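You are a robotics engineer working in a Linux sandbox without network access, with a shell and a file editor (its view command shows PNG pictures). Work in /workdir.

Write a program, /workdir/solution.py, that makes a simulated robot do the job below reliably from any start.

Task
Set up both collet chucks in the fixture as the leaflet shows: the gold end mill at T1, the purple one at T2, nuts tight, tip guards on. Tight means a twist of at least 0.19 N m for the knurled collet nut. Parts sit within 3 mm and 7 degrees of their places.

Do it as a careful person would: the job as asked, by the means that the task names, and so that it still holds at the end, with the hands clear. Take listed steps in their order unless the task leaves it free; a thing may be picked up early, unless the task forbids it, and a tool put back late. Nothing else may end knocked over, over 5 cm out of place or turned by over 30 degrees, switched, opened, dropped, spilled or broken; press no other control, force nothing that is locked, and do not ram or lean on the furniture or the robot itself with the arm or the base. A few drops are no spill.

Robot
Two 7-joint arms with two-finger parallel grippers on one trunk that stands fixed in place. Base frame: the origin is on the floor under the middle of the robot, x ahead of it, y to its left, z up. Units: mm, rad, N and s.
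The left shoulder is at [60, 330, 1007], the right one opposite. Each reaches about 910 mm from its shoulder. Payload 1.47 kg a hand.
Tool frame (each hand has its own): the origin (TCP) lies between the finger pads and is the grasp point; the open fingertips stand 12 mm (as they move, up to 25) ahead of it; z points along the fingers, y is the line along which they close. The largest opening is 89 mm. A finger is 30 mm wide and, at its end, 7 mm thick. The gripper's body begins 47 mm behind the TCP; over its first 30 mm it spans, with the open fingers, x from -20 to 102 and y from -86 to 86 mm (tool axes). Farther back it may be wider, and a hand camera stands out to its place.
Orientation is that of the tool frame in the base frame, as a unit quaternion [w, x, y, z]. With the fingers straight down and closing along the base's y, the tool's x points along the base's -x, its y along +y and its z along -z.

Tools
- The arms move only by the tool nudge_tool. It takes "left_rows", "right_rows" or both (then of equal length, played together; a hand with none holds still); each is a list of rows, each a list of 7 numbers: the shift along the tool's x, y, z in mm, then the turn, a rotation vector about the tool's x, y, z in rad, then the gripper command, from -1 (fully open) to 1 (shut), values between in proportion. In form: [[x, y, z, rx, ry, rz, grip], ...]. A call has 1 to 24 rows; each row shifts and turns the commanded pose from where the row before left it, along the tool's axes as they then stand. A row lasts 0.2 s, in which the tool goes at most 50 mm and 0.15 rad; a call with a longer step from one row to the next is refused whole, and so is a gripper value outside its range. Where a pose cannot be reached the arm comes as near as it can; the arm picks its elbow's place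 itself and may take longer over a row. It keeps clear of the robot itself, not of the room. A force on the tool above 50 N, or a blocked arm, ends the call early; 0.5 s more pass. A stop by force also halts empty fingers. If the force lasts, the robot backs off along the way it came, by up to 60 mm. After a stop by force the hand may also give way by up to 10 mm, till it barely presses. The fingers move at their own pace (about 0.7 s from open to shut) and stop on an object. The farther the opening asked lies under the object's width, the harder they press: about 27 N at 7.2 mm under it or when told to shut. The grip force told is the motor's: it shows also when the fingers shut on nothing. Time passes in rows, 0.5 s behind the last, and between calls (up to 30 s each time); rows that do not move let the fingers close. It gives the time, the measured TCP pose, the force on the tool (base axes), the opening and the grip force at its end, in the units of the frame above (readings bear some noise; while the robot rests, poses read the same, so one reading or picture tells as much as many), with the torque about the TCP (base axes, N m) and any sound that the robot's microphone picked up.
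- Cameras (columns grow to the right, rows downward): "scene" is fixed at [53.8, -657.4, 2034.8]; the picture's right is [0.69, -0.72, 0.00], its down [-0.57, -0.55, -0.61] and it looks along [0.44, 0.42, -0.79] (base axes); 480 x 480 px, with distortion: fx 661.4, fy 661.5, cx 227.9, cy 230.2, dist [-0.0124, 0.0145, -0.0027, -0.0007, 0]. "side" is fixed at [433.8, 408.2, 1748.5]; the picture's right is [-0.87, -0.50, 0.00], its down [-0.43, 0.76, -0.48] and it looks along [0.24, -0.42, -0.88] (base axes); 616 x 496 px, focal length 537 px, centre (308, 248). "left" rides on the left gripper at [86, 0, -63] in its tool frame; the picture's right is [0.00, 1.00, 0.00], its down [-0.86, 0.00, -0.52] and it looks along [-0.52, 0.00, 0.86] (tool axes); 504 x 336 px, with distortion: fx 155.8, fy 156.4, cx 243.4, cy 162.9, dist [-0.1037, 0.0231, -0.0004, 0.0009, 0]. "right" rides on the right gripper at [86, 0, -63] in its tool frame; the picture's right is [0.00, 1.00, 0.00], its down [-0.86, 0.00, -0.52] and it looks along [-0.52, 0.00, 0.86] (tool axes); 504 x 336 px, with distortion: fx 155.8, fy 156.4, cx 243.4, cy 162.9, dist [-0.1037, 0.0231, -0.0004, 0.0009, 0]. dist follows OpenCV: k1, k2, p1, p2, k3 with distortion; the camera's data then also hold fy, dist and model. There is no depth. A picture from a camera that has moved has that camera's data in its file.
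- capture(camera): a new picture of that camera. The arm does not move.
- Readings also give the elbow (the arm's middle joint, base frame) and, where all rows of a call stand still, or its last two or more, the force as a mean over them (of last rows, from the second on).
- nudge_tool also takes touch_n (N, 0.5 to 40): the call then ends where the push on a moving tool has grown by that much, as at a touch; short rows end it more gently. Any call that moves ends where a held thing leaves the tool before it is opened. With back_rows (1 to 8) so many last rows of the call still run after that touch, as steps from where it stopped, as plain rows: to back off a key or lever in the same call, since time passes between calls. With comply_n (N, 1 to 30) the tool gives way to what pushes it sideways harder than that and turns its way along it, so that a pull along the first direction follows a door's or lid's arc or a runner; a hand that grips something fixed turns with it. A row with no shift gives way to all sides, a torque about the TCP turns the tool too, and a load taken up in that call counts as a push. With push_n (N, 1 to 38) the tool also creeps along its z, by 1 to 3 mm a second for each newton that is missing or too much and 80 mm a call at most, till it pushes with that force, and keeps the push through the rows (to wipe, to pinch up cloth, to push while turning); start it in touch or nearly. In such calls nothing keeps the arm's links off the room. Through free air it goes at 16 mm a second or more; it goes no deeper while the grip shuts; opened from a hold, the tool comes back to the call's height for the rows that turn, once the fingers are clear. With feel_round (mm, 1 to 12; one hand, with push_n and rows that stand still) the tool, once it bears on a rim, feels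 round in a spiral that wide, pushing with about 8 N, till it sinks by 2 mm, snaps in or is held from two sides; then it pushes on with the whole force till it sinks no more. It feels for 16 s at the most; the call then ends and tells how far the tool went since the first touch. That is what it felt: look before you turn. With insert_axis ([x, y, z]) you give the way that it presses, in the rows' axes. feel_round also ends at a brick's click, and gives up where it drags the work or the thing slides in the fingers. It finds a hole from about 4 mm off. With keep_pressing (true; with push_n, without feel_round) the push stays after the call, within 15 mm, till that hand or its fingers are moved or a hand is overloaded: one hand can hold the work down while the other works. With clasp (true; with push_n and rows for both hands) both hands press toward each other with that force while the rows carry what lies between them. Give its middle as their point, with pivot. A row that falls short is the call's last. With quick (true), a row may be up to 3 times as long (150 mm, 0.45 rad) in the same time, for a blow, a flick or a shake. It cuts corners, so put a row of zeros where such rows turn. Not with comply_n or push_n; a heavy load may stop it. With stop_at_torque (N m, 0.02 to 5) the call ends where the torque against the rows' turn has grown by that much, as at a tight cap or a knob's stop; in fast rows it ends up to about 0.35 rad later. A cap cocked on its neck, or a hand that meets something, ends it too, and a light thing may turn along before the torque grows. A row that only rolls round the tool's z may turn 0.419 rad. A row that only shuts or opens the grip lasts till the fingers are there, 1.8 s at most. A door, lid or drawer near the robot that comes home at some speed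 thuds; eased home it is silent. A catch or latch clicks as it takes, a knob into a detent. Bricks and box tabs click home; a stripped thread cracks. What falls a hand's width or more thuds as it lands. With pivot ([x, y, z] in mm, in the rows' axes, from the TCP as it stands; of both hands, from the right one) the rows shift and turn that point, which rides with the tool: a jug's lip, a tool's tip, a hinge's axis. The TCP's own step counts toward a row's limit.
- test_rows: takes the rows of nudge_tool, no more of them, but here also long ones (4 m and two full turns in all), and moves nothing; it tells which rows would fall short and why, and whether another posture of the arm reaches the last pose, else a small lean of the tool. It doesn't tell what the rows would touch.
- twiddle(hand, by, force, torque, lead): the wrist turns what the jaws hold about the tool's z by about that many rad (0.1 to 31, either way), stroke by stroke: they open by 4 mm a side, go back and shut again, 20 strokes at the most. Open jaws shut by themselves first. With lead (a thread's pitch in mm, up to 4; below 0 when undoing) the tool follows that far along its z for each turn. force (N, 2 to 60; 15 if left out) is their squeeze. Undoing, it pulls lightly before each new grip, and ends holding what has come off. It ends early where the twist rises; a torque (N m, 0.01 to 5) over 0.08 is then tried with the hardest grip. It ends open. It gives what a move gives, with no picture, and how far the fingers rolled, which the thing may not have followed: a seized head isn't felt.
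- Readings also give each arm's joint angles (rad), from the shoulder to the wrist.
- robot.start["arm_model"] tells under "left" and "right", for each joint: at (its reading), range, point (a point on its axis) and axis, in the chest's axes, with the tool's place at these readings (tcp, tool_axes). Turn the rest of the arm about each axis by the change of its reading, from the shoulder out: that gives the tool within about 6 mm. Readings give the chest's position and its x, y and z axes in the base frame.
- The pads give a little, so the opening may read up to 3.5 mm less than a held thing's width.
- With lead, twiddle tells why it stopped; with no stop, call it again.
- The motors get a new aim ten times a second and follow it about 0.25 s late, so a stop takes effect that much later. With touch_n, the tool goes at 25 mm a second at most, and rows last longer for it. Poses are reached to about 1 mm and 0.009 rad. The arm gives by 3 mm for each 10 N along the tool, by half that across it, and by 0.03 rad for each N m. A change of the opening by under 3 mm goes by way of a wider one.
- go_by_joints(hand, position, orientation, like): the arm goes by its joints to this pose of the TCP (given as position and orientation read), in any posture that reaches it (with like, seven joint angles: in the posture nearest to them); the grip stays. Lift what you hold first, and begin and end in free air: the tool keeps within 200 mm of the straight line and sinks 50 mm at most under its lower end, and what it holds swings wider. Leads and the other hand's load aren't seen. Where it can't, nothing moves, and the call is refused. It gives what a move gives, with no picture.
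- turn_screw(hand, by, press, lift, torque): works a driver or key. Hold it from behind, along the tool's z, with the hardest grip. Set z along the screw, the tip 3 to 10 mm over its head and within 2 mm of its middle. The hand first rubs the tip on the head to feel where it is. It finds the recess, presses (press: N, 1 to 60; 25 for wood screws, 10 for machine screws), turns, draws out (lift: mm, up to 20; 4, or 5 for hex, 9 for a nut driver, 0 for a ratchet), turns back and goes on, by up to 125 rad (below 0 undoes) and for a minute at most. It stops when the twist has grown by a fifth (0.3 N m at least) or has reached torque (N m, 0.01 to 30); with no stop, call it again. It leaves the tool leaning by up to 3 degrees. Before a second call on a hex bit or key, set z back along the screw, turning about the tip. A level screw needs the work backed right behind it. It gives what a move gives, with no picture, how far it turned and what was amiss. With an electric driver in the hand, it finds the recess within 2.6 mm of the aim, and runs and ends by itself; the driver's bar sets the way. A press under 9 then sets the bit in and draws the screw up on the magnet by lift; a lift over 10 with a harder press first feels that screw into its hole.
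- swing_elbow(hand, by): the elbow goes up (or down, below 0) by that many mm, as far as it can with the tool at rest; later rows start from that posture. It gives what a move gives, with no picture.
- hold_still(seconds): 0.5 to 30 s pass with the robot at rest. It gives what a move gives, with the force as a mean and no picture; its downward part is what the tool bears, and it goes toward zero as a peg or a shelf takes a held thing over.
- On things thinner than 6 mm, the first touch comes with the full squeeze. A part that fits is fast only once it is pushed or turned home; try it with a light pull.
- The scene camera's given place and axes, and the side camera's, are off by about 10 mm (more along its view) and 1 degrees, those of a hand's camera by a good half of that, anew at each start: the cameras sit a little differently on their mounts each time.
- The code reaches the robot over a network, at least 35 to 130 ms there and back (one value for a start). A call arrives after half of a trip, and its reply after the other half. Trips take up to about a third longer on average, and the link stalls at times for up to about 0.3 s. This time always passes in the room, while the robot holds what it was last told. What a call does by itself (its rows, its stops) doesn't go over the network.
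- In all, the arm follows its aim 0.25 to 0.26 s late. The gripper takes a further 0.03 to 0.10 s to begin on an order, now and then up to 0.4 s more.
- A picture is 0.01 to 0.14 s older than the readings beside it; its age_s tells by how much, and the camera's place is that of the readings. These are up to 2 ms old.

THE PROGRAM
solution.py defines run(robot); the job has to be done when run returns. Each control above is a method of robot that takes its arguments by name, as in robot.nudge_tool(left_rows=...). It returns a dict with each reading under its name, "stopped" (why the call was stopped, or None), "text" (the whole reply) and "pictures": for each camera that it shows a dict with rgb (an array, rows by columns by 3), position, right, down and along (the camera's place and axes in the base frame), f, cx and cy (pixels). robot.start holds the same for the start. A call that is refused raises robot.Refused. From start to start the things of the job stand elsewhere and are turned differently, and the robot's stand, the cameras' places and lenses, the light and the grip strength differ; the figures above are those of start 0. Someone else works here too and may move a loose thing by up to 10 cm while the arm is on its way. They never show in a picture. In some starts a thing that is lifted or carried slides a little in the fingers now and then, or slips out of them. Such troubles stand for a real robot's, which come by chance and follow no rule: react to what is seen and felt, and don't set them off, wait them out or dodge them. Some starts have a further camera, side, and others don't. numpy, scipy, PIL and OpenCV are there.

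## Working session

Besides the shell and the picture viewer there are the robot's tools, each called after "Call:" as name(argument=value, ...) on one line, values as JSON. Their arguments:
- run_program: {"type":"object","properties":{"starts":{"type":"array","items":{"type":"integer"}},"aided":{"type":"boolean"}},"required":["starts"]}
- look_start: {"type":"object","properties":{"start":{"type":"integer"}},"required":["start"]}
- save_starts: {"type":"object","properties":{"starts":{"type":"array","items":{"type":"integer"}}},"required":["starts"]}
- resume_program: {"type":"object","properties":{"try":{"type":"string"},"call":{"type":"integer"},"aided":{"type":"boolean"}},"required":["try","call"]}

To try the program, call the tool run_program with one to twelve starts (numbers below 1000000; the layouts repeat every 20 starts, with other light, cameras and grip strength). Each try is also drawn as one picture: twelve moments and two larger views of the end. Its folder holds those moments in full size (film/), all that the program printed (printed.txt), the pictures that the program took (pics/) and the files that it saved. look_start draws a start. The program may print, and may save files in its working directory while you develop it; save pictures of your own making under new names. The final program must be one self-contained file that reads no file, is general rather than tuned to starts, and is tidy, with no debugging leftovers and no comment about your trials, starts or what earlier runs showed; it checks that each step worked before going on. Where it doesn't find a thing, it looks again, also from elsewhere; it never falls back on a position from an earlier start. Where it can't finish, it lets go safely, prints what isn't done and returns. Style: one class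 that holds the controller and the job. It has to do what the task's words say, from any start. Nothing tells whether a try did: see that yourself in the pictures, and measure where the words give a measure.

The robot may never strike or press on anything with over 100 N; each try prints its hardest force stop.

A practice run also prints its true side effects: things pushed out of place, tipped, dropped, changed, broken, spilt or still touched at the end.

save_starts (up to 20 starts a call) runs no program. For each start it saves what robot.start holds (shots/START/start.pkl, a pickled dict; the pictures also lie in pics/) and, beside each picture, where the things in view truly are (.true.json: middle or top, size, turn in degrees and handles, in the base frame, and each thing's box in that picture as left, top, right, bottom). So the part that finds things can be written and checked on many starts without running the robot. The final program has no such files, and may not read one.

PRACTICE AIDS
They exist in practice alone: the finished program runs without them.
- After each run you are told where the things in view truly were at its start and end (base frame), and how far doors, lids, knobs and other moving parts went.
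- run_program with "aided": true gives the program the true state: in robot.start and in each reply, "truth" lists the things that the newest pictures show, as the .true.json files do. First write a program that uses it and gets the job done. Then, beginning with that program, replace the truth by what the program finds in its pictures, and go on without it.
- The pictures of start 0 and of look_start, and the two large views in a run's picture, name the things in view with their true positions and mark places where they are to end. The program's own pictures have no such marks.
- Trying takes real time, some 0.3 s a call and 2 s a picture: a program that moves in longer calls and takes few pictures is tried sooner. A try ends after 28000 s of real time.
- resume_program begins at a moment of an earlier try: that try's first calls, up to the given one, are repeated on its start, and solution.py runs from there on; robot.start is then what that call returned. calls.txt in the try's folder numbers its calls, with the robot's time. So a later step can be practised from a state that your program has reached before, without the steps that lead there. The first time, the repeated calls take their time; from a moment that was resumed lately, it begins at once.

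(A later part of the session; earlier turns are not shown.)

Call:
run_program(starts=[0], aided=true)

```text
start 0: the program ran to its end; ended at 52 s after 50 calls; force stops 0; side effects: none; picture: runs/003_start0/film.png
truly, at the start (base frame, mm): collet chuck middle [738.0, 304.0, 807.0], turned -31.0 degrees; yellow ringed collet middle [518.0, -161.0, 758.0], turned 101.0 degrees; gold coated end mill middle [781.0, -280.0, 779.0], turned 64.0 degrees; yellow tip guard middle [635.0, -163.0, 752.0], turned 75.0 degrees; collet chuck middle [732.0, 214.0, 807.0], turned 11.0 degrees; blue ringed collet middle [649.0, -376.0, 758.0], turned 120.0 degrees; purple coated end mill middle [756.0, -331.0, 782.0], turned 104.0 degrees; blue tip guard middle [576.0, -360.0, 752.0], turned 78.0 degrees; knurled collet nut middle [583.0, 102.0, 751.0], turned 82.0 degrees; knurled collet nut middle [575.0, 280.0, 751.0], turned 75.0 degrees; chuck stand middle [735.0, 259.0, 777.0], turned -93.0 degrees
truly, at the end (base frame, mm): collet chuck middle [738.0, 304.0, 807.0], turned -31.0 degrees; yellow ringed collet middle [518.0, -161.0, 758.0], turned 101.0 degrees; gold coated end mill middle [781.0, -280.0, 779.0], turned 64.0 degrees; yellow tip guard middle [635.0, -163.0, 752.0], turned 75.0 degrees; collet chuck middle [732.0, 214.0, 807.0], turned 11.0 degrees; blue ringed collet middle [649.0, -376.0, 758.0], turned 120.0 degrees; purple coated end mill middle [756.0, -331.0, 782.0], turned 104.0 degrees; blue tip guard middle [576.0, -360.0, 752.0], turned 78.0 degrees; knurled collet nut middle [583.0, 102.0, 751.0], turned 82.0 degrees; knurled collet nut middle [575.0, 280.0, 751.0], turned 75.0 degrees; end mill stand middle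 [769.0, -305.0, 755.0], turned -116.0 degrees; chuck stand middle [735.0, 259.0, 777.0], turned -93.0 degrees; collet chuck leaflet middle [1003.0, -36.0, 873.0], turned -92.0 degrees
-2.023, -0.988, 1.421, 1.541, 0.983, 1.712, 2.632]
right to [ 518. -161.  860.] err [ 0.  -1.5  1.6] [ 0.002 -0.002  0.   ] None [] 30.0 [-1.545, -1.21, 1.501, 2.023, 1.213, 1.473, 2.719]
right to [ 518. -161.  791.] err [ 0.2 -0.5 -1.1] [-0.008 -0.002  0.   ] None [] 30.9 [-1.569, -1.264, 1.653, 2.063, 1.34, 1.36, 2.688]
right to [ 518. -161.  860.] err [-0.9  1.9  1.6] [ 0.     0.004 -0.002] None [] 31.9 [-1.541, -1.203, 1.504, 2.019, 1.208, 1.473, 2.726]
right to [ 649. -376.  860.] err [2.  1.1 0.2] [ 0.    -0.002  0.   ] None [] 34.6 [-2.304, -1.19, 1.674, 1.573, 1.19, 1.473, 2.445]
right to [ 649. -376.  791.] err [-2.3 -2.   0.1] [ 0.    -0.002  0.   ] None [] 36.3 [-2.304, -1.267, 1.765, 1.632, 1.274, 1.365, 2.407]
right to [ 649. -376.  860.] err [ 1.4  1.4 -0.5] [ 0.002  0.    -0.002] None [] 37.3 [-2.3, -1.204, 1.662, 1.573, 1.201, 1.485, 2.442]
right to [ 635. -163.  860.] err [1.4 1.2 0. ] [0.006 0.002 0.   ] None [] 39.0 [-1.97, -1.216, 1.665, 1.524, 1.204, 1.499, 2.819]
right to [ 635. -163.  780.] err [-0.3 -0.8  0.2] [-0.002  0.     0.   ] None [] 40.2 [-1.974, -1.306, 1.772, 1.583, 1.306, 1.375, 2.78]
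right to [ 635. -163.  860.] err [ 1.5  2.  -2.2] [-0.002 -0.002 -0.002] None [] 41.2 [-1.967, -1.222, 1.662, 1.532, 1.22, 1.497, 2.81]
right to [ 576. -360.  860.] err [-1.9  0.4  0.3] [-0.002  0.004  0.004] None [] 42.9 [-2.039, -1.152, 1.574, 1.918, 1.175, 1.431, 2.361]
right to [ 576. -360.  780.] err [-0.5 -0.6  0.1] [ 0.     0.    -0.004] None [] 44.2 [-2.072, -1.243, 1.723, 1.951, 1.312, 1.316, 2.316]
right to [ 576. -360.  860.] err [ 0.5 -1.3  0.7] [0.    0.    0.002] None [] 45.2 [-2.046, -1.147, 1.58, 1.909, 1.171, 1.426, 2.36]
right to [ 781. -280.  860.] err [-7.5 -1.3  0.1] [0.002 0.    0.   ] None [] 47.1 [-2.857, -1.358, 1.855, 0.438, 1.222, 1.646, 3.007]
right to [ 781. -280.  827.] err [-2.4 -0.7  7.9] [ 0.    -0.006  0.   ] None [] 47.9 [-2.894, -1.405, 1.874, 0.375, 1.229, 1.611, 3.03]
right to [ 781. -280.  860.] err [ -3.    0.3 -17.9] [ 0.    -0.006 -0.002] None [] 48.7 [-2.918, -1.4, 1.894, 0.332, 1.211, 1.625, 3.049]
right to [ 756. -331.  860.] err [ 0.2 -1.5 -0.6] [-0.006 -0.004  0.   ] None [] 49.9 [-2.702, -1.255, 1.902, 0.852, 1.124, 1.541, 2.789]
right to [ 756. -331.  834.] err [-1.1 -1.6  0.3] [0.002 0.004 0.   ] None [] 50.8 [-2.681, -1.286, 1.908, 0.89, 1.136, 1.503, 2.775]
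right to [ 756. -331.  860.] err [ 0.9  0.7 -0.5] [0.004 0.004 0.   ] None [] 51.6 [-2.712, -1.264, 1.897, 0.824, 1.122, 1.555, 2.803]
```

```bash
cd /workdir; ls -R runs/003_start0; head -c 9000 runs/003_start0/printed.txt | cut -c1-900; cat runs/003_start0/calls.txt | cut -c1-200| head -20
```

```text
runs/003_start0:
calls.txt
film
film.png
log.pkl
pics
printed.txt
solution.py

runs/003_start0/film:
00_0s.png
01_5s.png
02_10s.png
03_10s.png
04_17s.png
05_24s.png
06_30s.png
07_36s.png
08_43s.png
09_43s.png
10_48s.png
11_52s.png

runs/003_start0/pics:
000_left.json
000_left.png
000_right.json
000_right.png
000_scene.json
000_scene.png
000_side.json
000_side.png
002_left.json
002_left.png
004_left.json
004_left.png
007_left.json
007_left.png
012_left.json
012_left.png
015_left.json
015_left.png
017_left.json
017_left.png
019_left.json
019_left.png
022_left.json
022_left.png
024_left.json
024_left.png
026_left.json
026_left.png
030_right.json
030_right.png
034_right.json
034_right.png
039_right.json
039_right.png
043_right.json
043_right.png
048_right.json
048_right.png
053_right.json
053_right.png
057_right.json
057_right.png
/workdir/runs/003_start0 ['.link', 'solution.py', 'printed.txt', 'pics'] 3.13.15 (main, Aug  5 2026, 12:25:43) [GCC 15.3.0] True
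['Refused', 'start']
{'collet chuck': [{'name': 'collet chuck', 'centre': [738.0, 304.0, 807.0], 'size': [47.0, 50.0, 118.0], 'yaw': -31.0, 'tilt': 0, 'foot_top_z': [748.0, 866.0]}, {'name': 'collet chuck', 'centre': [732.0, 214.0, 807.0], 'size': [47.0, 50.0, 118.0], 'yaw': 11.0, 'tilt': 0, 'foot_top_z': [748.0, 866.0]}], 'yellow ringed collet': [{'name': 'yellow ringed collet', 'centre': [518.0, -161.0, 758.0], 'size': [26.0, 26.0, 36.0], 'yaw': 101.0, 'tilt': 0, 'foot_top_z': [740.0, 776.0]}], 'gold coated end mill': [{'name': 'gold coated end mill', 'centre': [781.0, -280.0, 779.0], 'size': [10.0, 10.0, 66.0], 'yaw': 64.0, 'tilt': 0, 'foot_top_z': [746.0, 812.0]}], 'yellow tip guard': [{'name': 'yellow tip guard', 'centre': [635.0, -163.0, 752.0], 'size': [17.0, 17.0, 25.0], 'yaw': 75.0, 'tilt': 0, 'foot_top_z': [740.0, 765.0]}], 'blue ringed collet': [{'name': 'blue ringed collet', 'centre': [649.0, -37
left to [ 600.  200. 1020.] err [ 0.4  2.5 -0.9] [0.    0.002 0.   ] None [] 1.6 [0.689, 0.309, -0.548, 1.546, 0.164, 1.335, -3.019]
t: 1.6
left_position: [600.4, 202.5, 1019.1]
left_orientation: [-0.001, 0.0, 1.0, 0.0]
left_wrist_force: [0.3, -0.2, 0.2]
left_moment: [0.04, -0.01, 0.0]
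left_finger_gap: 88.7
left_grasp_force: 0.1
left_joint angles: [0.689, 0.309, -0.548, 1.546, 0.164, 1.335, -3.019]
left_elbow: [179.0, 263.9, 1271.5]
right_position: [349.8, -606.3, 1032.8]
right_orientation: [0.0, 0.0, 1.0, 0.0]
right_wrist_force: [-0.4, -0.3, -0.6]
right_moment: [0.0, 0.02, 0.01]
right_finger_gap: 88.7
right_grasp_force: 0.0
right_joint angles: [-0.728, -0.265, -0.028, 2.126, -0.009, 1.279, 2.388]
right_elbow: [42.0, -314.9, 1303.2]
left joints allow a turn about the tool's z of: [0.0, -6.283]
chest position: [-0.2, -0.0, 1007.1]
chest axes: [[1.0, 0.0, 0.0001], [0.0, 1.0, 0.0001], [-0.0001, -0.0001, 1.0]]
dict_keys(['stopped', 'text', 'taken', 'truth', 'pictures'])
taken
left to [718. 304. 900.] err [ 0.3 -1.6  2.2] [0. 0. 0.] None [] 3.3 [-0.03, 0.731, 0.113, 1.183, -0.079, 1.23, -3.06]
left to [668. 304. 860.] err [-0.7 -0.6 -2.9] [-0.     0.001 -0.002] None [] 5.3 [-0.105, 0.384, 0.148, 2.033, -0.195, 0.335, -2.948]
left to [648. 304. 900.] err [ 0.7 -1.   1. ] [ 0.004 -0.004 -0.002] None [] 7.3 [-0.126, 0.463, 0.208, 1.627, -0.103, 1.059, -3.03]
left to [583. 102. 900.] err [-1.1  3.5 -1.7] [-0.004  0.    -0.002] None [] 9.0 [0.133, 0.408, 0.319, 1.728, -0.148, 1.031, -2.635]
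left to [583. 102. 790.] err [ 1.1 -1.2  1.1] [-0.002  0.002  0.008] None [] 10.5 [0.178, 0.579, 0.265, 1.796, -0.202, 0.796, -2.606]
left to [583. 102. 900.] err [-1.3 -1.9 -1.3] [0.004 0.    0.   ] None [] 11.8 [0.143, 0.41, 0.316, 1.723, -0.141, 1.028, -2.634]
left to [680.   0. 900.] err [-1.1  0.7  2.9] [-0.002 -0.002 -0.002] None [] 13.2 [0.386, 1.014, 0.276, 0.709, -0.239, 1.44, -2.574]
left to [690.  20. 860.] err [ 1.8  0.  -1.8] [-0.002 -0.004 -0.002] None [] 14.2 [0.339, 1.026, 0.276, 0.817, -0.246, 1.321, -2.595]
left to [690. -80. 860.] err [-0.5 66.4 -3. ] [0.004 0.004 0.   ] None [] 15.4 [0.461, 1.236, 0.173, 0.419, -0.159, 1.494, -2.609]
left to [700.   0. 950.] err [-1.4 -0.1  1.8] [-0.003  0.001 -0.003] None [] 17.2 [0.593, 0.55, -0.077, 1.538, -0.476, 0.583, -2.262]
left to [760.  80. 950.] err [-0.5  0.6  0.7] [-0.002 -0.001  0.001] None [] 18.5 [0.394, 0.614, -0.023, 1.456, -0.396, 0.543, -2.477]
left to [ 760. -100.  950.] err [-0.7 -0.6 -3.3] [ 0.001 -0.003  0.004] None [] 20.3 [0.635, 1.15, -0.014, 0.529, -0.396, 0.993, -2.374]
left to [ 550.  300. 1020.] err [ 3.8 -0.6  2.6] [ 0.002 -0.002  0.   ] None [] 23.9 [-0.325, 0.058, 0.398, 1.817, -0.021, 1.269, -3.063]
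right to [ 600. -280. 1020.] err [-0.1 -0.7 -1.4] [0.004 0.002 0.002] None [] 28.2 [-2.023, -0.988, 1.421, 1.541, 0.983, 1.712, 2.632]
right to [ 518. -161.  860.] err [ 0.  -1.5  1.6] [ 0.002 -0.002  0.   ] None [] 30.0 [-1.545, -1.21, 1.501, 2.023, 1.213, 1.473, 2.719]
right to [ 518. -161.  791.] err [ 0.2 -0.5 -1.1] [-0.008 -0.002  0.   ] None [] 30.9 [-1.569, -1.264, 1.653, 2.063, 1.34, 1.36, 2.688]
right to [ 518. -161.  860.] err [-0.9  1.9  1.6] [ 0.     0.004 -0.002] None [] 31.9 [-1.541, -1.203, 1.504, 2.019, 1.208, 1.473, 2.726]
right to [ 649. -376.  860.] err [2.  1.1 0.2] [ 0.    -0.002  0.   ] None [] 34.6 [-2.304, -1.19, 1.674, 1.573, 1.19, 1.473, 2.445]
right to [ 649. -376.  791.] err [-2.3 -2.   0.1] [ 0.    -0.002  0.   ] None [] 36.3 [-2.304, -1.267, 1.765, 1.632, 1.274, 1.365, 2.407]
right to [ 649. -376.  860.] err [ 1.4  1.4 -0.5] [ 0.002  0.    -0.002] None [] 37.3 [-2.3, -1.204, 1.662, 1.573, 1.201, 1.485, 2.442]
right to [ 635. -163.  860.] err [1.4 1.2 0. ] [0.006 0.002 0.   ] None [] 39.0 [-1.97, -1.216, 1.665, 1.524, 1.204, 1.499, 2.819]
right to [ 635. -163.  780.] err [-0.3 -0.8  0.2] [-0.002  0.     0.   ] None [] 40.2 [-1.974, -1.306, 1.772, 1.583, 1.306, 1.375, 2.78]
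right to [ 635. -163.  860.] err [ 1.5  2.  -2.2] [-0.002 -0.002 -0.002] None [] 41.2 [-1.967, -1.222, 1.662, 1.532, 1.22, 1.497, 2.81]
right to [ 576. -360.  860.] err [-1.9  0.4  0.3] [-0.002  0.004  0.004] None [] 42.9 [-2.039, -1.152, 1.574, 1.918, 1.175, 1.431, 2.361]
right to [ 576. -360.  780.] err [-0.5 -0.6  0.1] [ 0.     0.    -0.004] None [] 44.2 [-2.072, -1.243, 1.723, 1.951, 1.312, 1.316, 2.316]
right to [ 576. -360.  860.] err [ 0.5 -1.3  0.7] [0.    0.    0.002] None [] 45.2 [-2.046, -1.147, 1.58, 1.909, 1.171, 1.426, 2.36]
right to [ 781. -280.  860.] err [-7.5 -1.3  0.1] [0.002 0.    0.   ] None [] 47.1 [-2.857, -1.358, 1.855, 0.438, 1.222, 1.646, 3.007]
right to [ 781. -280.  827.] err [-2.4 -0.7  7.9] [ 0.    -0.006  0.   ] None [] 47.9 [-2.894, -1.405, 1.874, 0.375, 1.229, 1.611, 3.03]
right to [ 781. -280.  860.] err [ -3.    0.3 -17.9] [ 0.    -0.006 -0.002] None [] 48.7 [-2.918, -1.4, 1.894, 0.332, 1.211, 1.625, 3.049]
right to [ 756. -331.  860.] err [ 0.2 -1.5 -0.6] [-0.006 -0.004  0.   ] None [] 49.9 [-2.702, -1.255, 1.902, 0.852, 1.124, 1.541, 2.789]
right to [ 756. -331.  834.] err [-1.1 -1.6  0.3] [0.002 0.004 0.   ] None [] 50.8 [-2.681, -1.286, 1.908, 0.89, 1.136, 1.503, 2.775]
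right to [ 756. -331.  860.] err [ 0.9  0.7 -0.5] [0.004 0.004 0.   ] None [] 51.6 [-2.712, -1.264, 1.897, 0.824, 1.122, 1.555, 2.803]
1 1.6 s nudge_tool
2 1.6 s capture
3 3.3 s nudge_tool
4 3.3 s capture
5 5.3 s nudge_tool
6 5.3 s capture
7 7.3 s nudge_tool
8 9.0 s nudge_tool
9 10.5 s nudge_tool
10 10.6 s capture
11 11.8 s nudge_tool
12 13.2 s nudge_tool
13 13.2 s capture
14 14.2 s nudge_tool
15 14.2 s capture
16 15.4 s nudge_tool
17 15.4 s capture
18 17.2 s nudge_tool
19 17.2 s capture
20 18.5 s nudge_tool
```

```bash
cd /workdir; cat > mont.py <<'EOF'
import cv2, numpy as np, sys
def mont(files,out,cols=2,scale=2,crop=None):
    ims=[]
    for f in files:
        im=cv2.imread(f) if isinstance(f,str) else f
        if crop: im=im[crop[1]:crop[3],crop[0]:crop[2]]
        im=cv2.resize(im,None,fx=scale,fy=scale,interpolation=cv2.INTER_CUBIC)
        if isinstance(f,str): cv2.putText(im,f.split('/')[-1],(4,14),0,0.5,(0,255,255),1)
        ims.append(im)
    h=max(i.shape[0] for i in ims); w=max(i.shape[1] for i in ims)
    ims=[cv2.copyMakeBorder(i,0,h-i.shape[0],0,w-i.shape[1],cv2.BORDER_CONSTANT) for i in ims]
    while len(ims)%cols: ims.append(np.zeros_like(ims[0]))
    cv2.imwrite(out,np.vstack([np.hstack(ims[r:r+cols]) for r in range(0,len(ims),cols)]))
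if __name__=='__main__':
    out=sys.argv[1]; cols=int(sys.argv[2]); scale=float(sys.argv[3]); crop=None if sys.argv[4]=='-' else [int(x) for x in sys.argv[4].split(',')]
    mont(sys.argv[5:],out,cols,scale,crop)
EOF
P=runs/003_start0/pics; python3 mont.py v/a.png 2 1.9 - $P/002_left.png $P/004_left.png $P/007_left.png $P/012_left.png $P/015_left.png $P/017_left.png;  python3 mont.py v/b.png 1 4 60,60,460,300 $P/024_left.png $P/026_left.png; python3 mont.py v/c.png 3 4 170,80,330,240 $P/034_right.png $P/039_right.png $P/043_right.png $P/048_right.png $P/053_right.png $P/057_right.png
```

```text
(no output)
```

View /workdir/v/a.png

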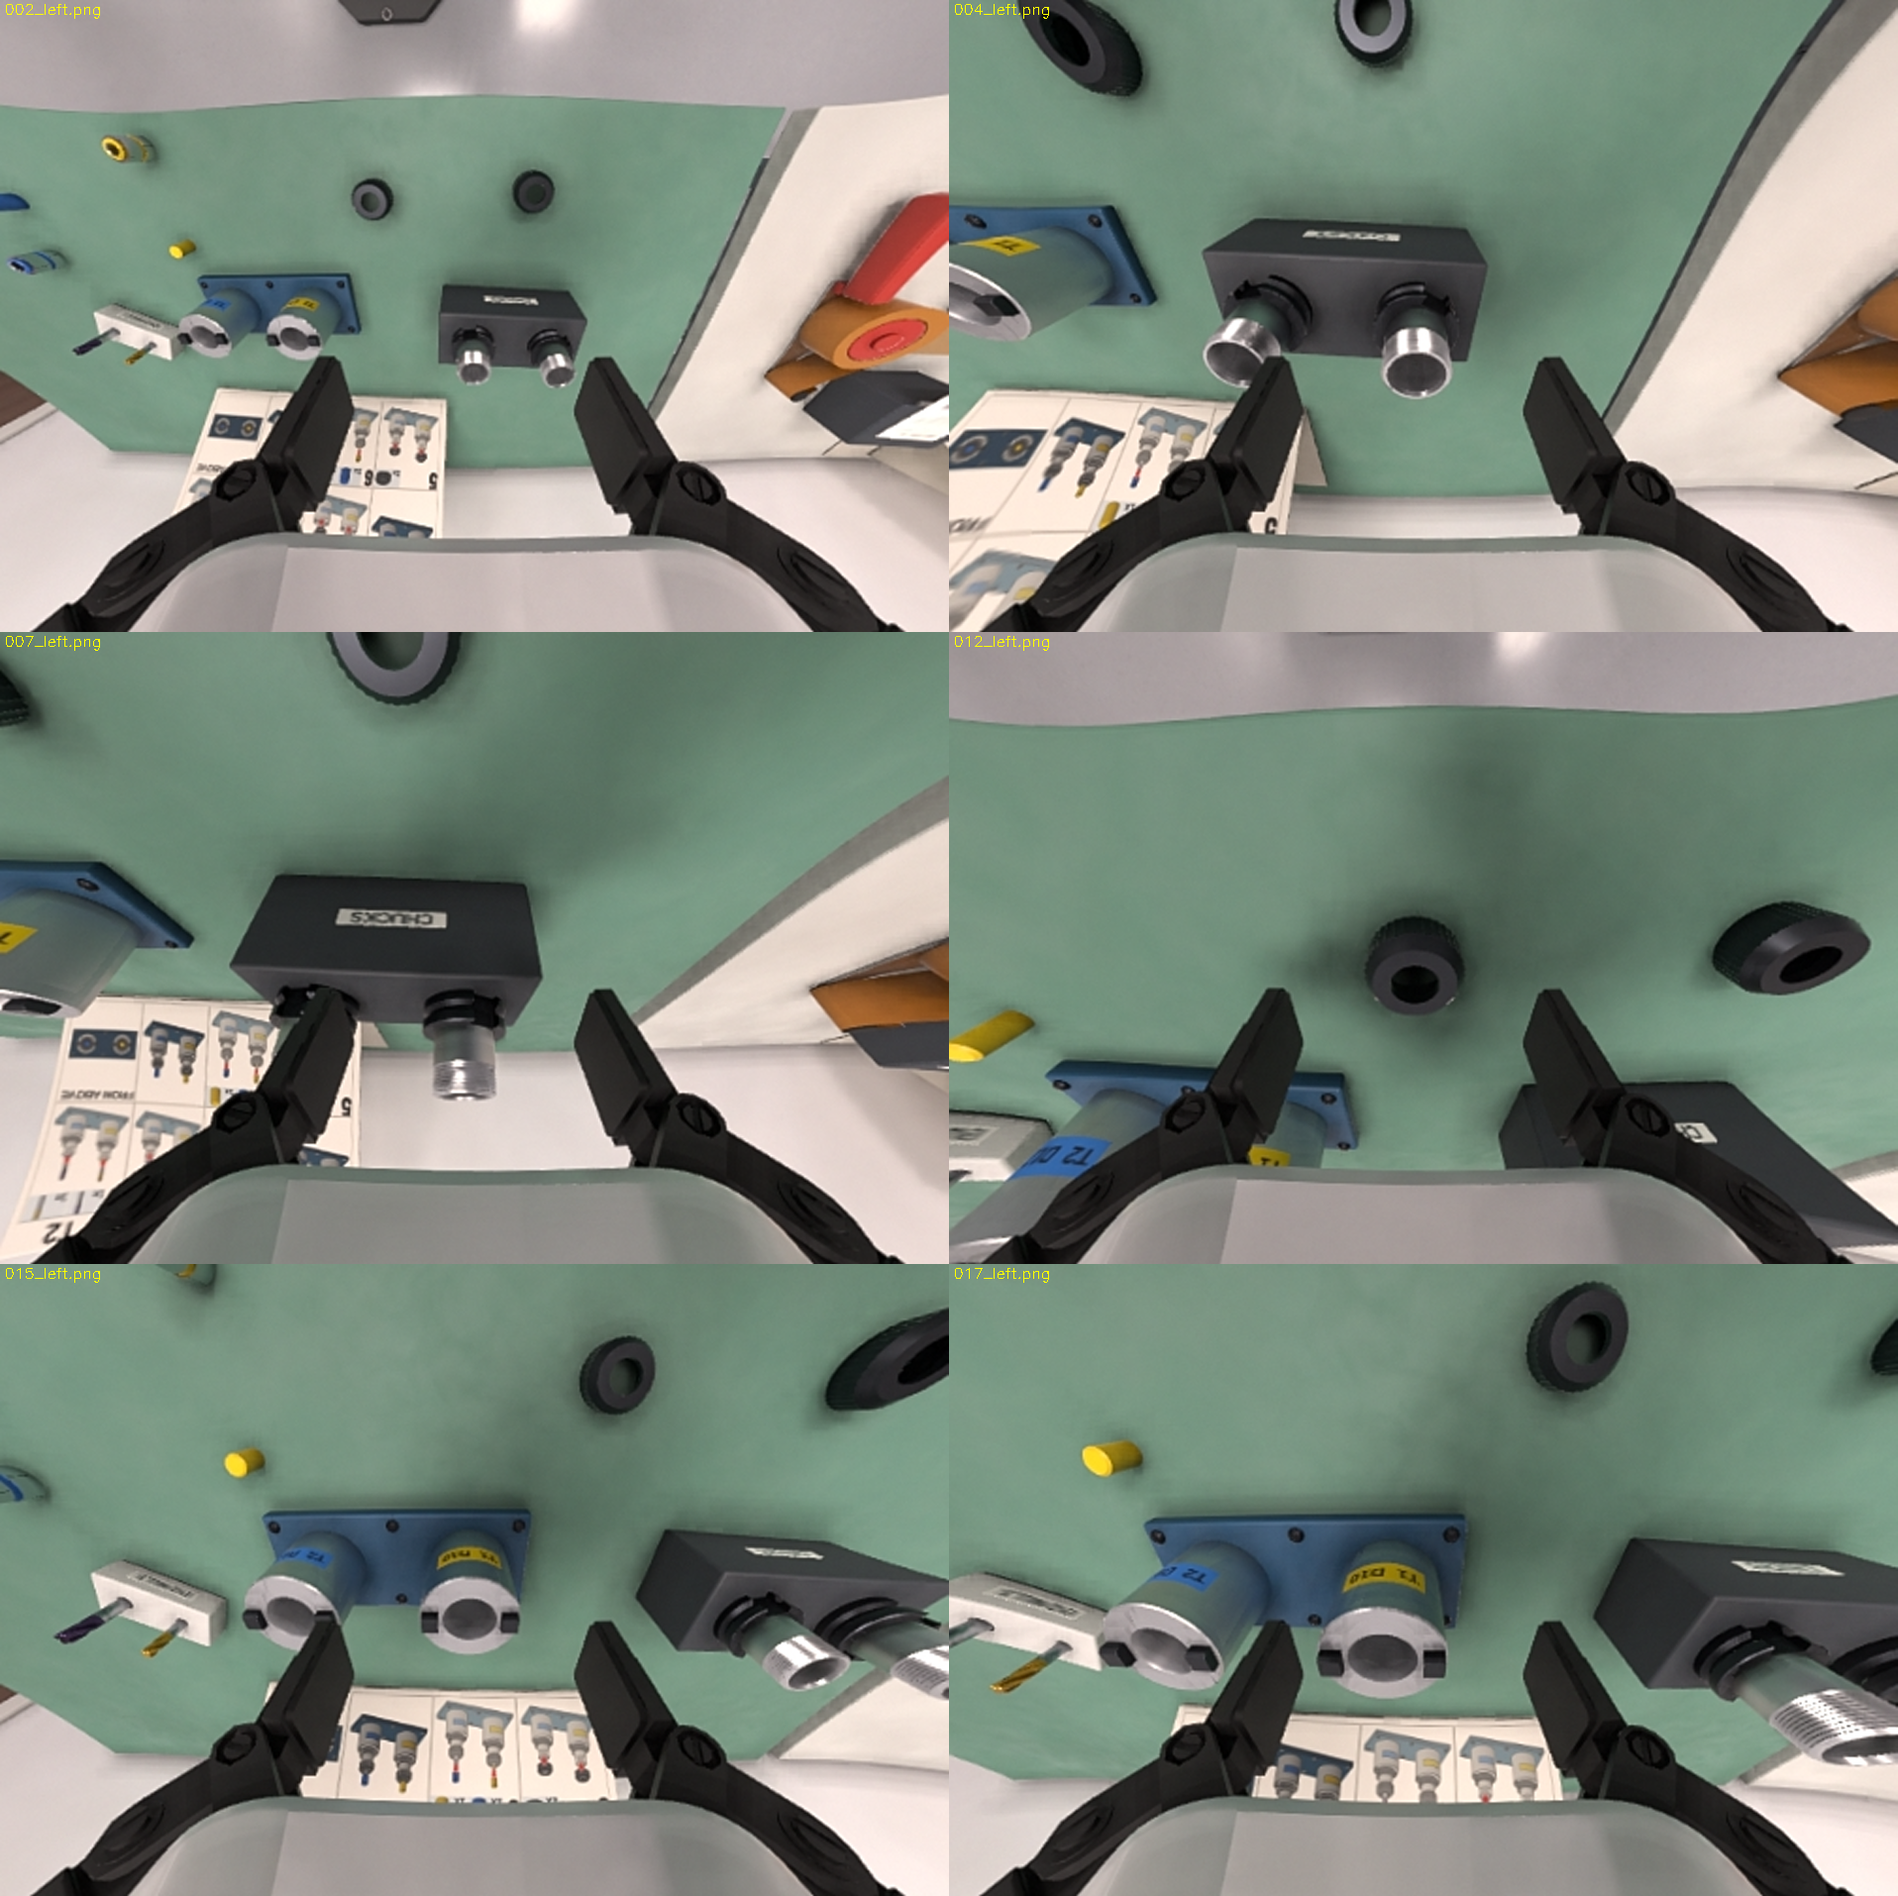

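View /workdir/v/b.png

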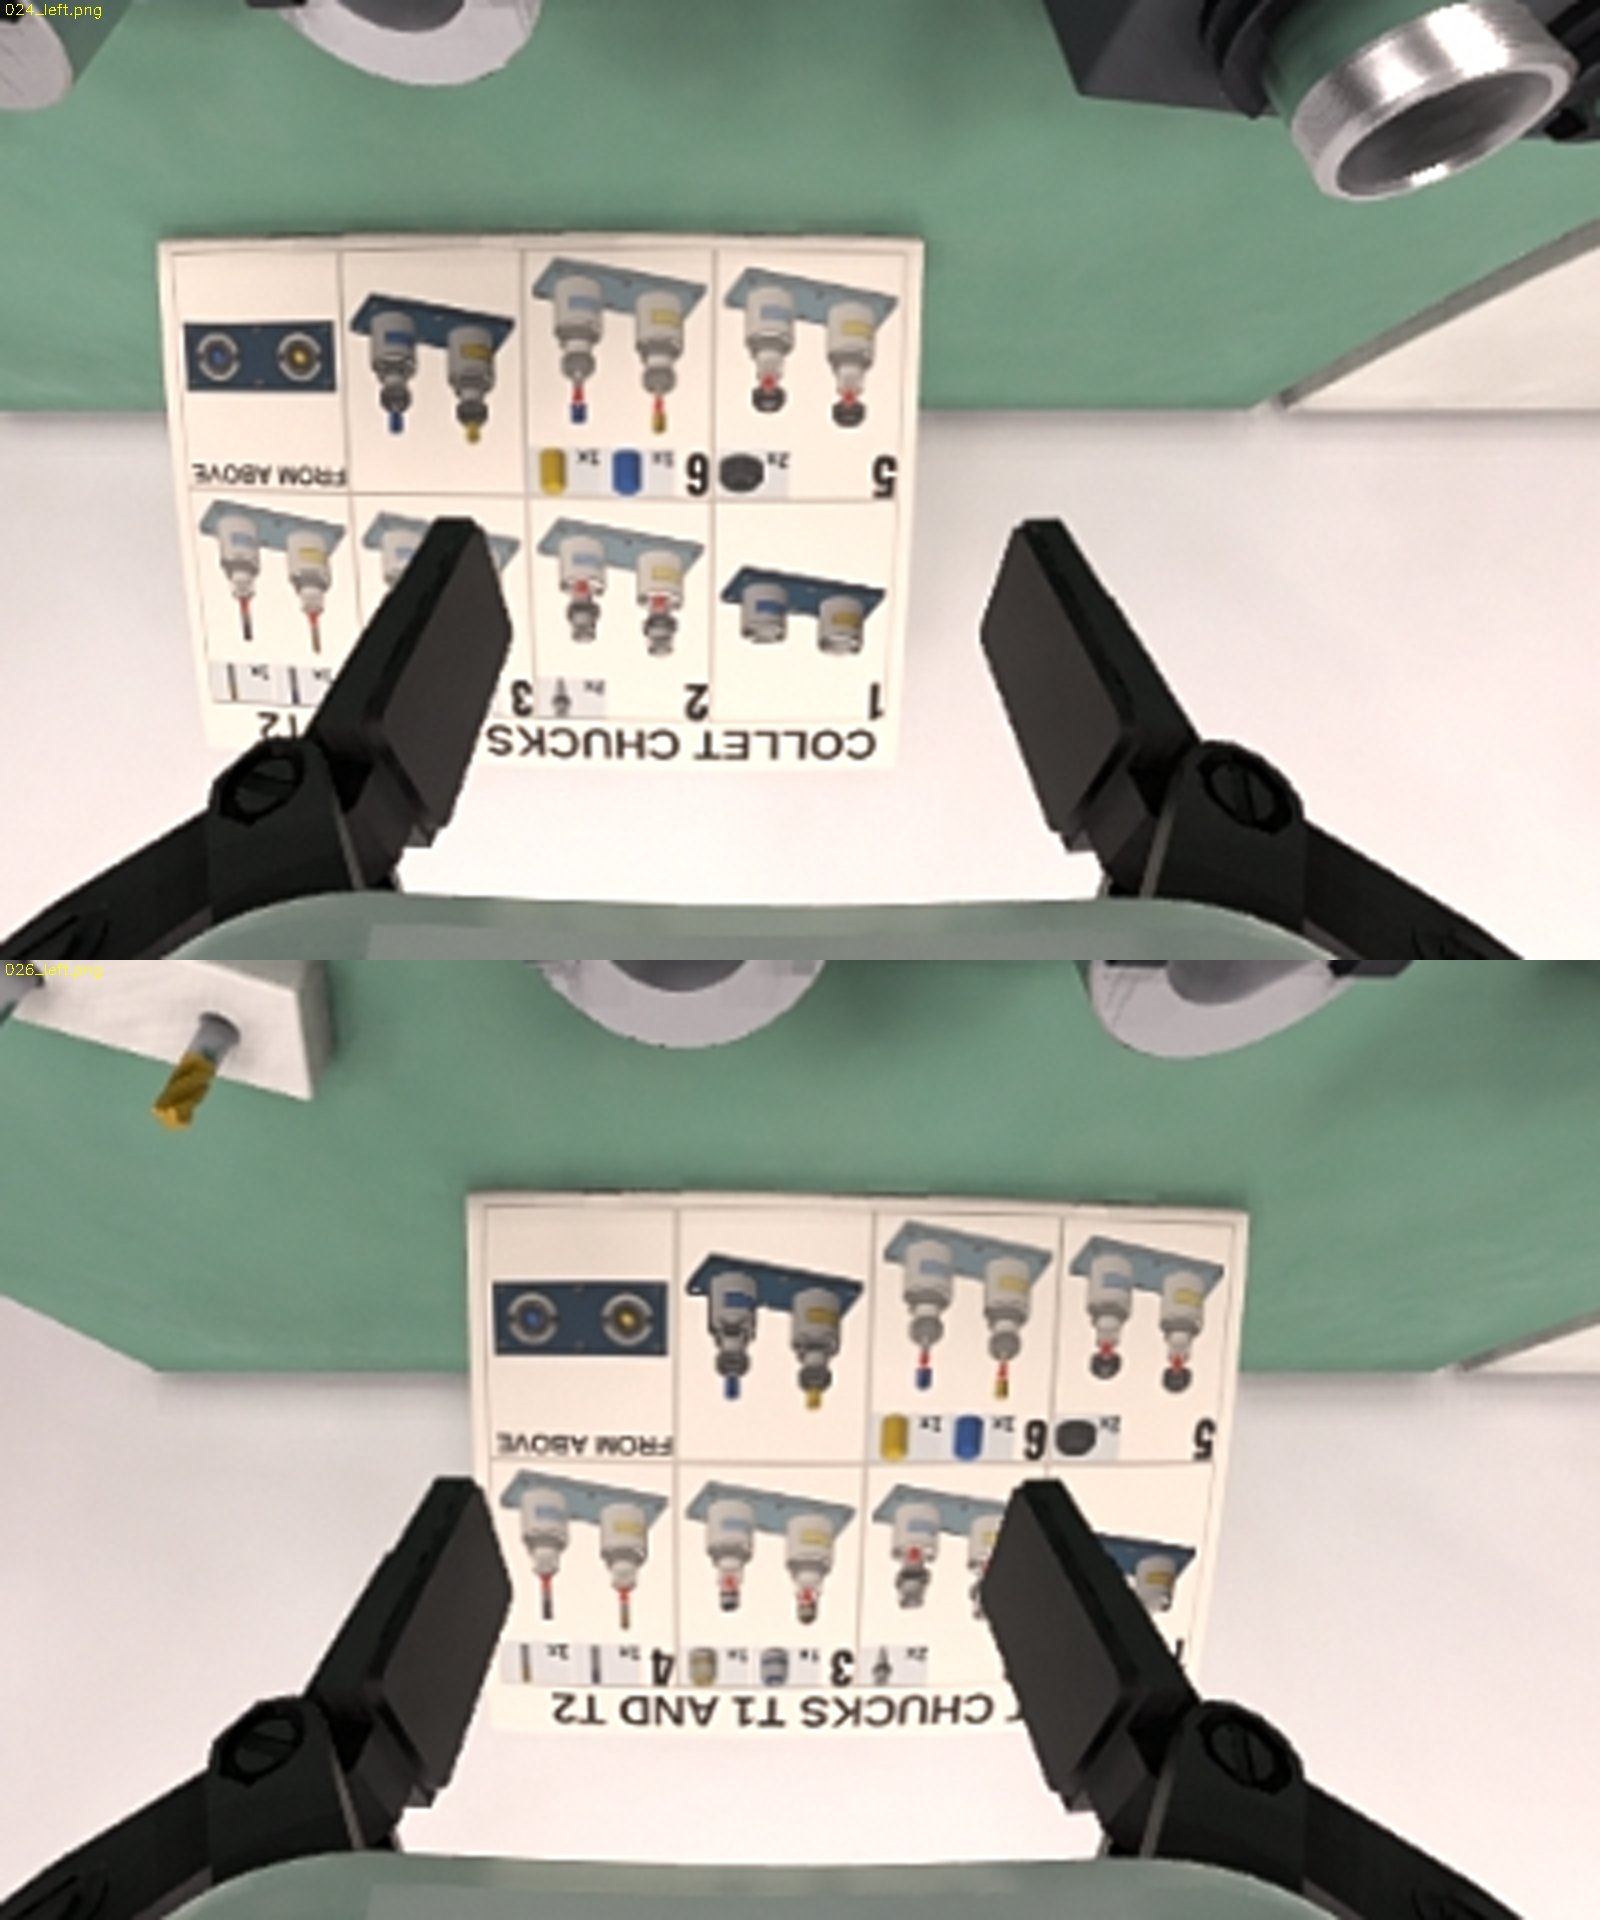

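View /workdir/v/c.png

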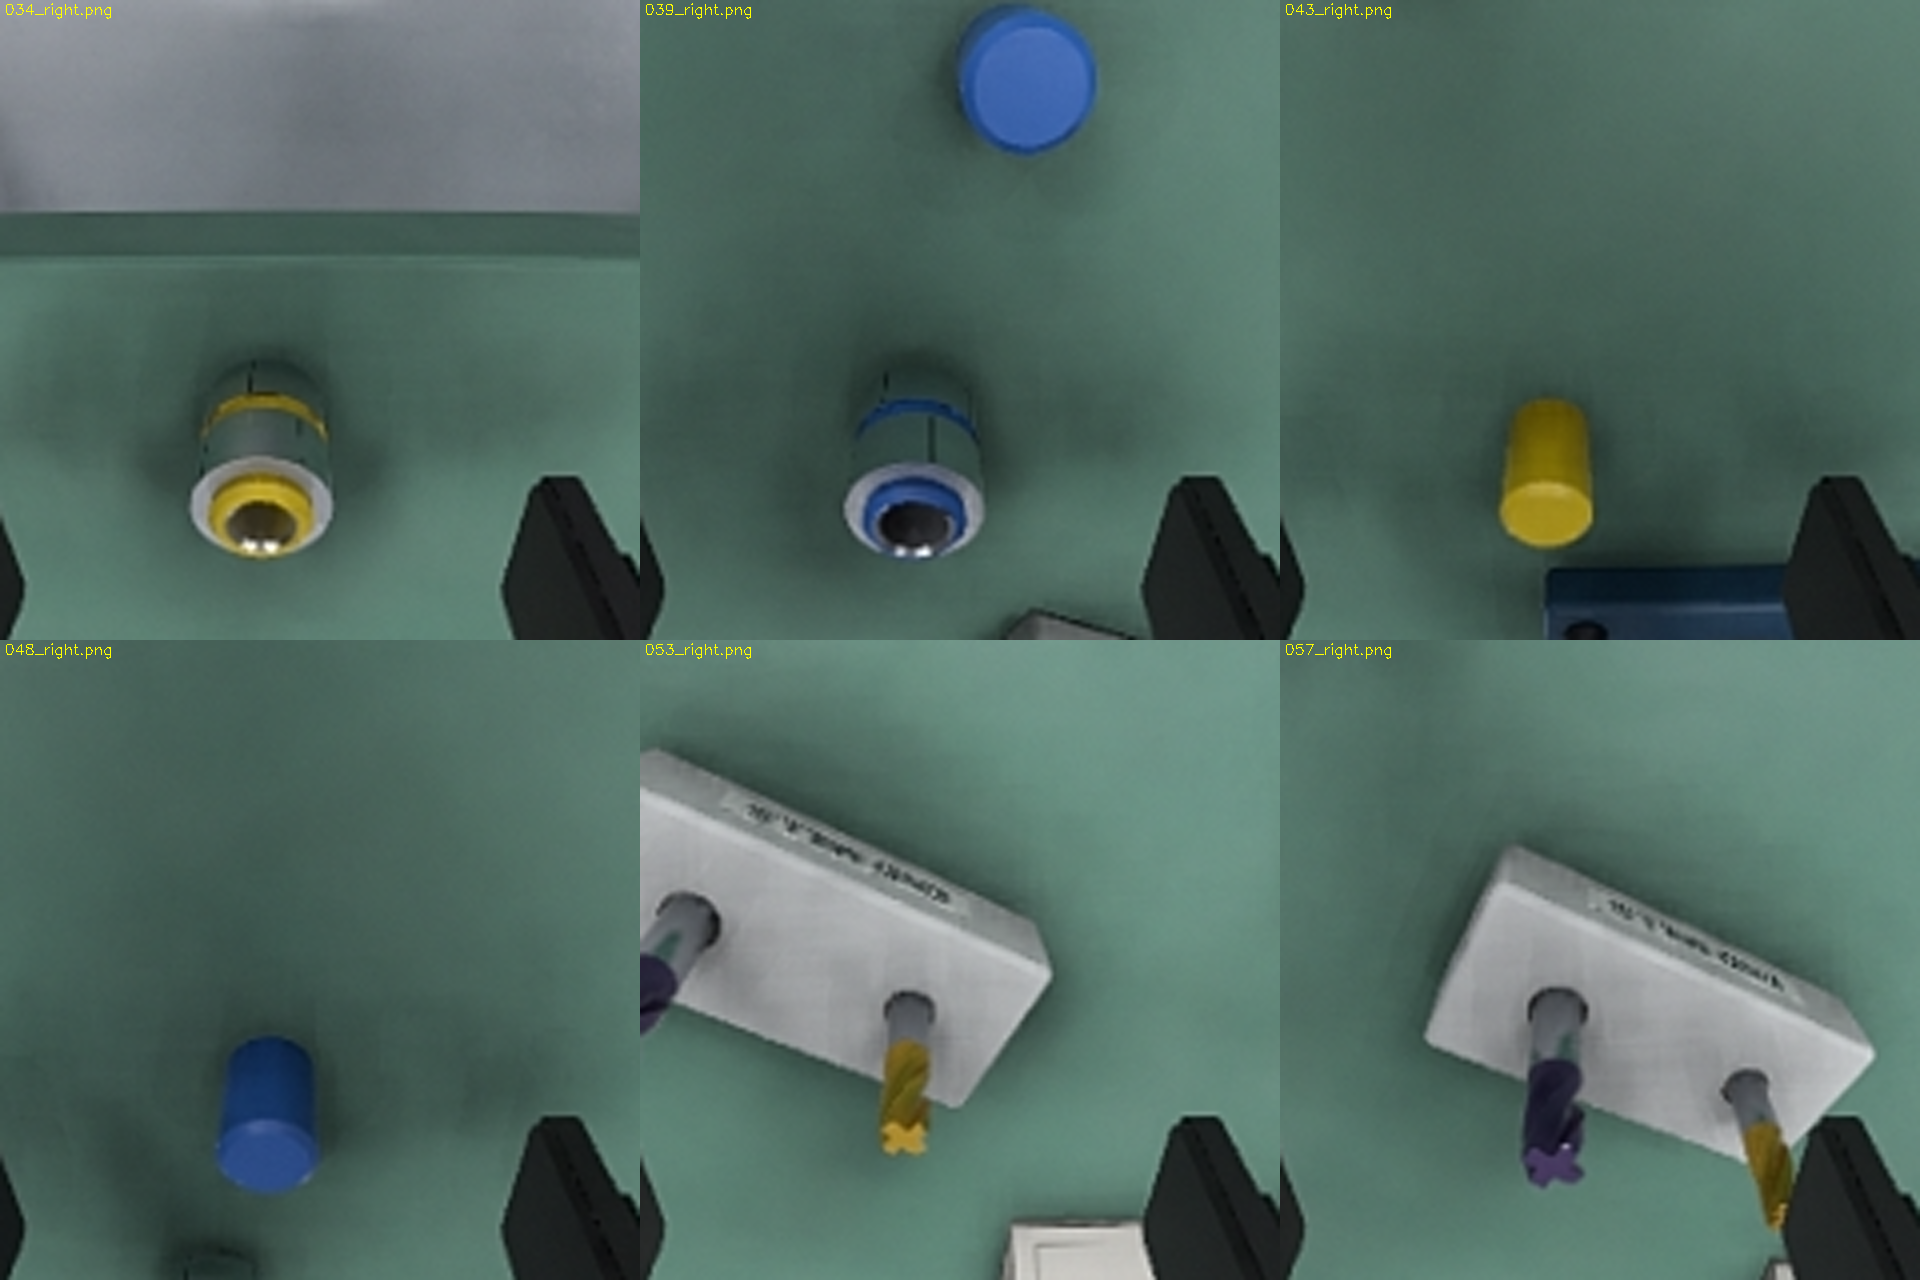

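```bash
cd /workdir
cat > geo.py <<'EOF'
import numpy as np, cv2, json, pickle
from scipy.spatial.transform import Rotation as Rot
def camR(p): 
    M=np.array([p['right'],p['down'],p['along']],float).T
    u,_,vt=np.linalg.svd(M); return u@vt
def KD(p):
    K=np.array([[p['f'],0,p['cx']],[0,p.get('fy',p['f']),p['cy']],[0,0,1.]]); return K,np.array(p.get('dist',np.zeros(5)),float)
def proj(p,X,d=np.zeros(6)):
    R=camR(p); c=np.array(p['position'])+R@d[:3]; R=R@Rot.from_rotvec(d[3:]).as_matrix()
    Y=(np.atleast_2d(X)-c)@R
    K,D=KD(p)
    x,y=Y[:,0]/Y[:,2],Y[:,1]/Y[:,2]; r2=x*x+y*y; g=1+D[0]*r2+D[1]*r2*r2+D[4]*r2**3
    return np.c_[K[0,0]*(x*g+2*D[2]*x*y+D[3]*(r2+2*x*x))+K[0,2],K[1,1]*(y*g+D[2]*(r2+2*y*y)+2*D[3]*x*y)+K[1,2]]
def ray(p,uv,d=np.zeros(6)):
    R=camR(p); c=np.array(p['position'])+R@d[:3]; R=R@Rot.from_rotvec(d[3:]).as_matrix()
    K,D=KD(p)
    n=cv2.undistortPointsIter(np.array(uv,float).reshape(-1,1,2),K,D,None,None,(3,50,1e-9)).reshape(-1,2)
    return c,np.c_[n,np.ones(len(n))]@R.T
def onz(p,uv,z,d=np.zeros(6)):
    c,r=ray(p,uv,d); return c+r*((z-c[2])/r[:,2])[:,None]
def ortho(p,z,x0,x1,y0,y1,res,d=np.zeros(6)):
    xs=np.arange(x1,x0,-res); ys=np.arange(y1,y0,-res)
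    Y,X=np.meshgrid(ys,xs)
    uv=proj(p,np.c_[X.ravel(),Y.ravel(),np.full(X.size,z)],d).reshape(*X.shape,2).astype(np.float32)
    return cv2.remap(p['rgb'],uv[...,0],uv[...,1],cv2.INTER_CUBIC)
def truth(i):
    s=pickle.load(open(f'/workdir/shots/{i}/start.pkl','rb')); T={}
    for c in s['pictures']:
        T[c]=[t for t in json.load(open(f'/workdir/shots/{i}/pics/000_{c}.true.json'))['things'] if 'size' in t]
    return s,T
EOF
python3 -c "
from geo import *
from scipy.optimize import least_squares
from mont import mont
L=pickle.load(open('runs/003_start0/log.pkl','rb'))
P=[l[2]['pictures'][l[1]] for l in L]
def tri(obs):
    f=lambda X: np.concatenate([proj(p,X)[0]-uv for p,uv in obs])
    r=least_squares(f,[700,0,800]); return r.x,np.abs(r.fun).max()
print(tri([(P[0],np.array([298,342])/1.9),(P[4],np.array([474,1634-1276])/1.9),(P[5],np.array([1395-958,1672-1276])/1.9)]))
print(tri([(P[0],np.array([208,340])/1.9),(P[4],np.array([298,1632-1276])/1.9),(P[5],np.array([1172-958,1668-1276])/1.9)]))
ims=[]
for i in range(20):
    s,T=truth(i); p=s['pictures']['scene']
    th=[t for t in T['scene'] if ('ringed' in t['name'] or 'guard' in t['name'] or 'nut' in t['name'] or 'coated' in t['name'])]
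    X=np.array([t['centre'] for t in th]); uv=np.array([[(t['box'][0]+t['box'][2])/2,(t['box'][1]+t['box'][3])/2] for t in th])
    r=least_squares(lambda d: np.r_[(proj(p,X,d)-uv).ravel(),d[:3]/10,d[3:]/0.017],np.zeros(6),loss='soft_l1')
    im=ortho(p,820,480,880,-460,380,2.2,r.x)[...,::-1].copy()
    for sy in (330,-330): cv2.circle(im,(int((380-sy)/2.2),int((880-60)/2.2)),int(705/2.2),(0,0,255),1)
    cv2.putText(im,str(i),(4,14),0,0.5,(0,255,255),1)
    ims.append(im)
mont(ims,'v/a.png',4,1)
"
```

```text
(array([721.89650801,   8.1484253 , 814.52546769]), np.float64(0.8770515211815848))
(array([ 713.00408129, -104.2600648 ,  823.92525423]), np.float64(2.527763721172434))Traceback (most recent call last):
  File "<string>", line 16, in <module>
    X=np.array([t['centre'] for t in th]); uv=np.array([[(t['box'][0]+t['box'][2])/2,(t['box'][1]+t['box'][3])/2] for t in th])
                                                          ~^^^^^^^
KeyError: 'box'
```

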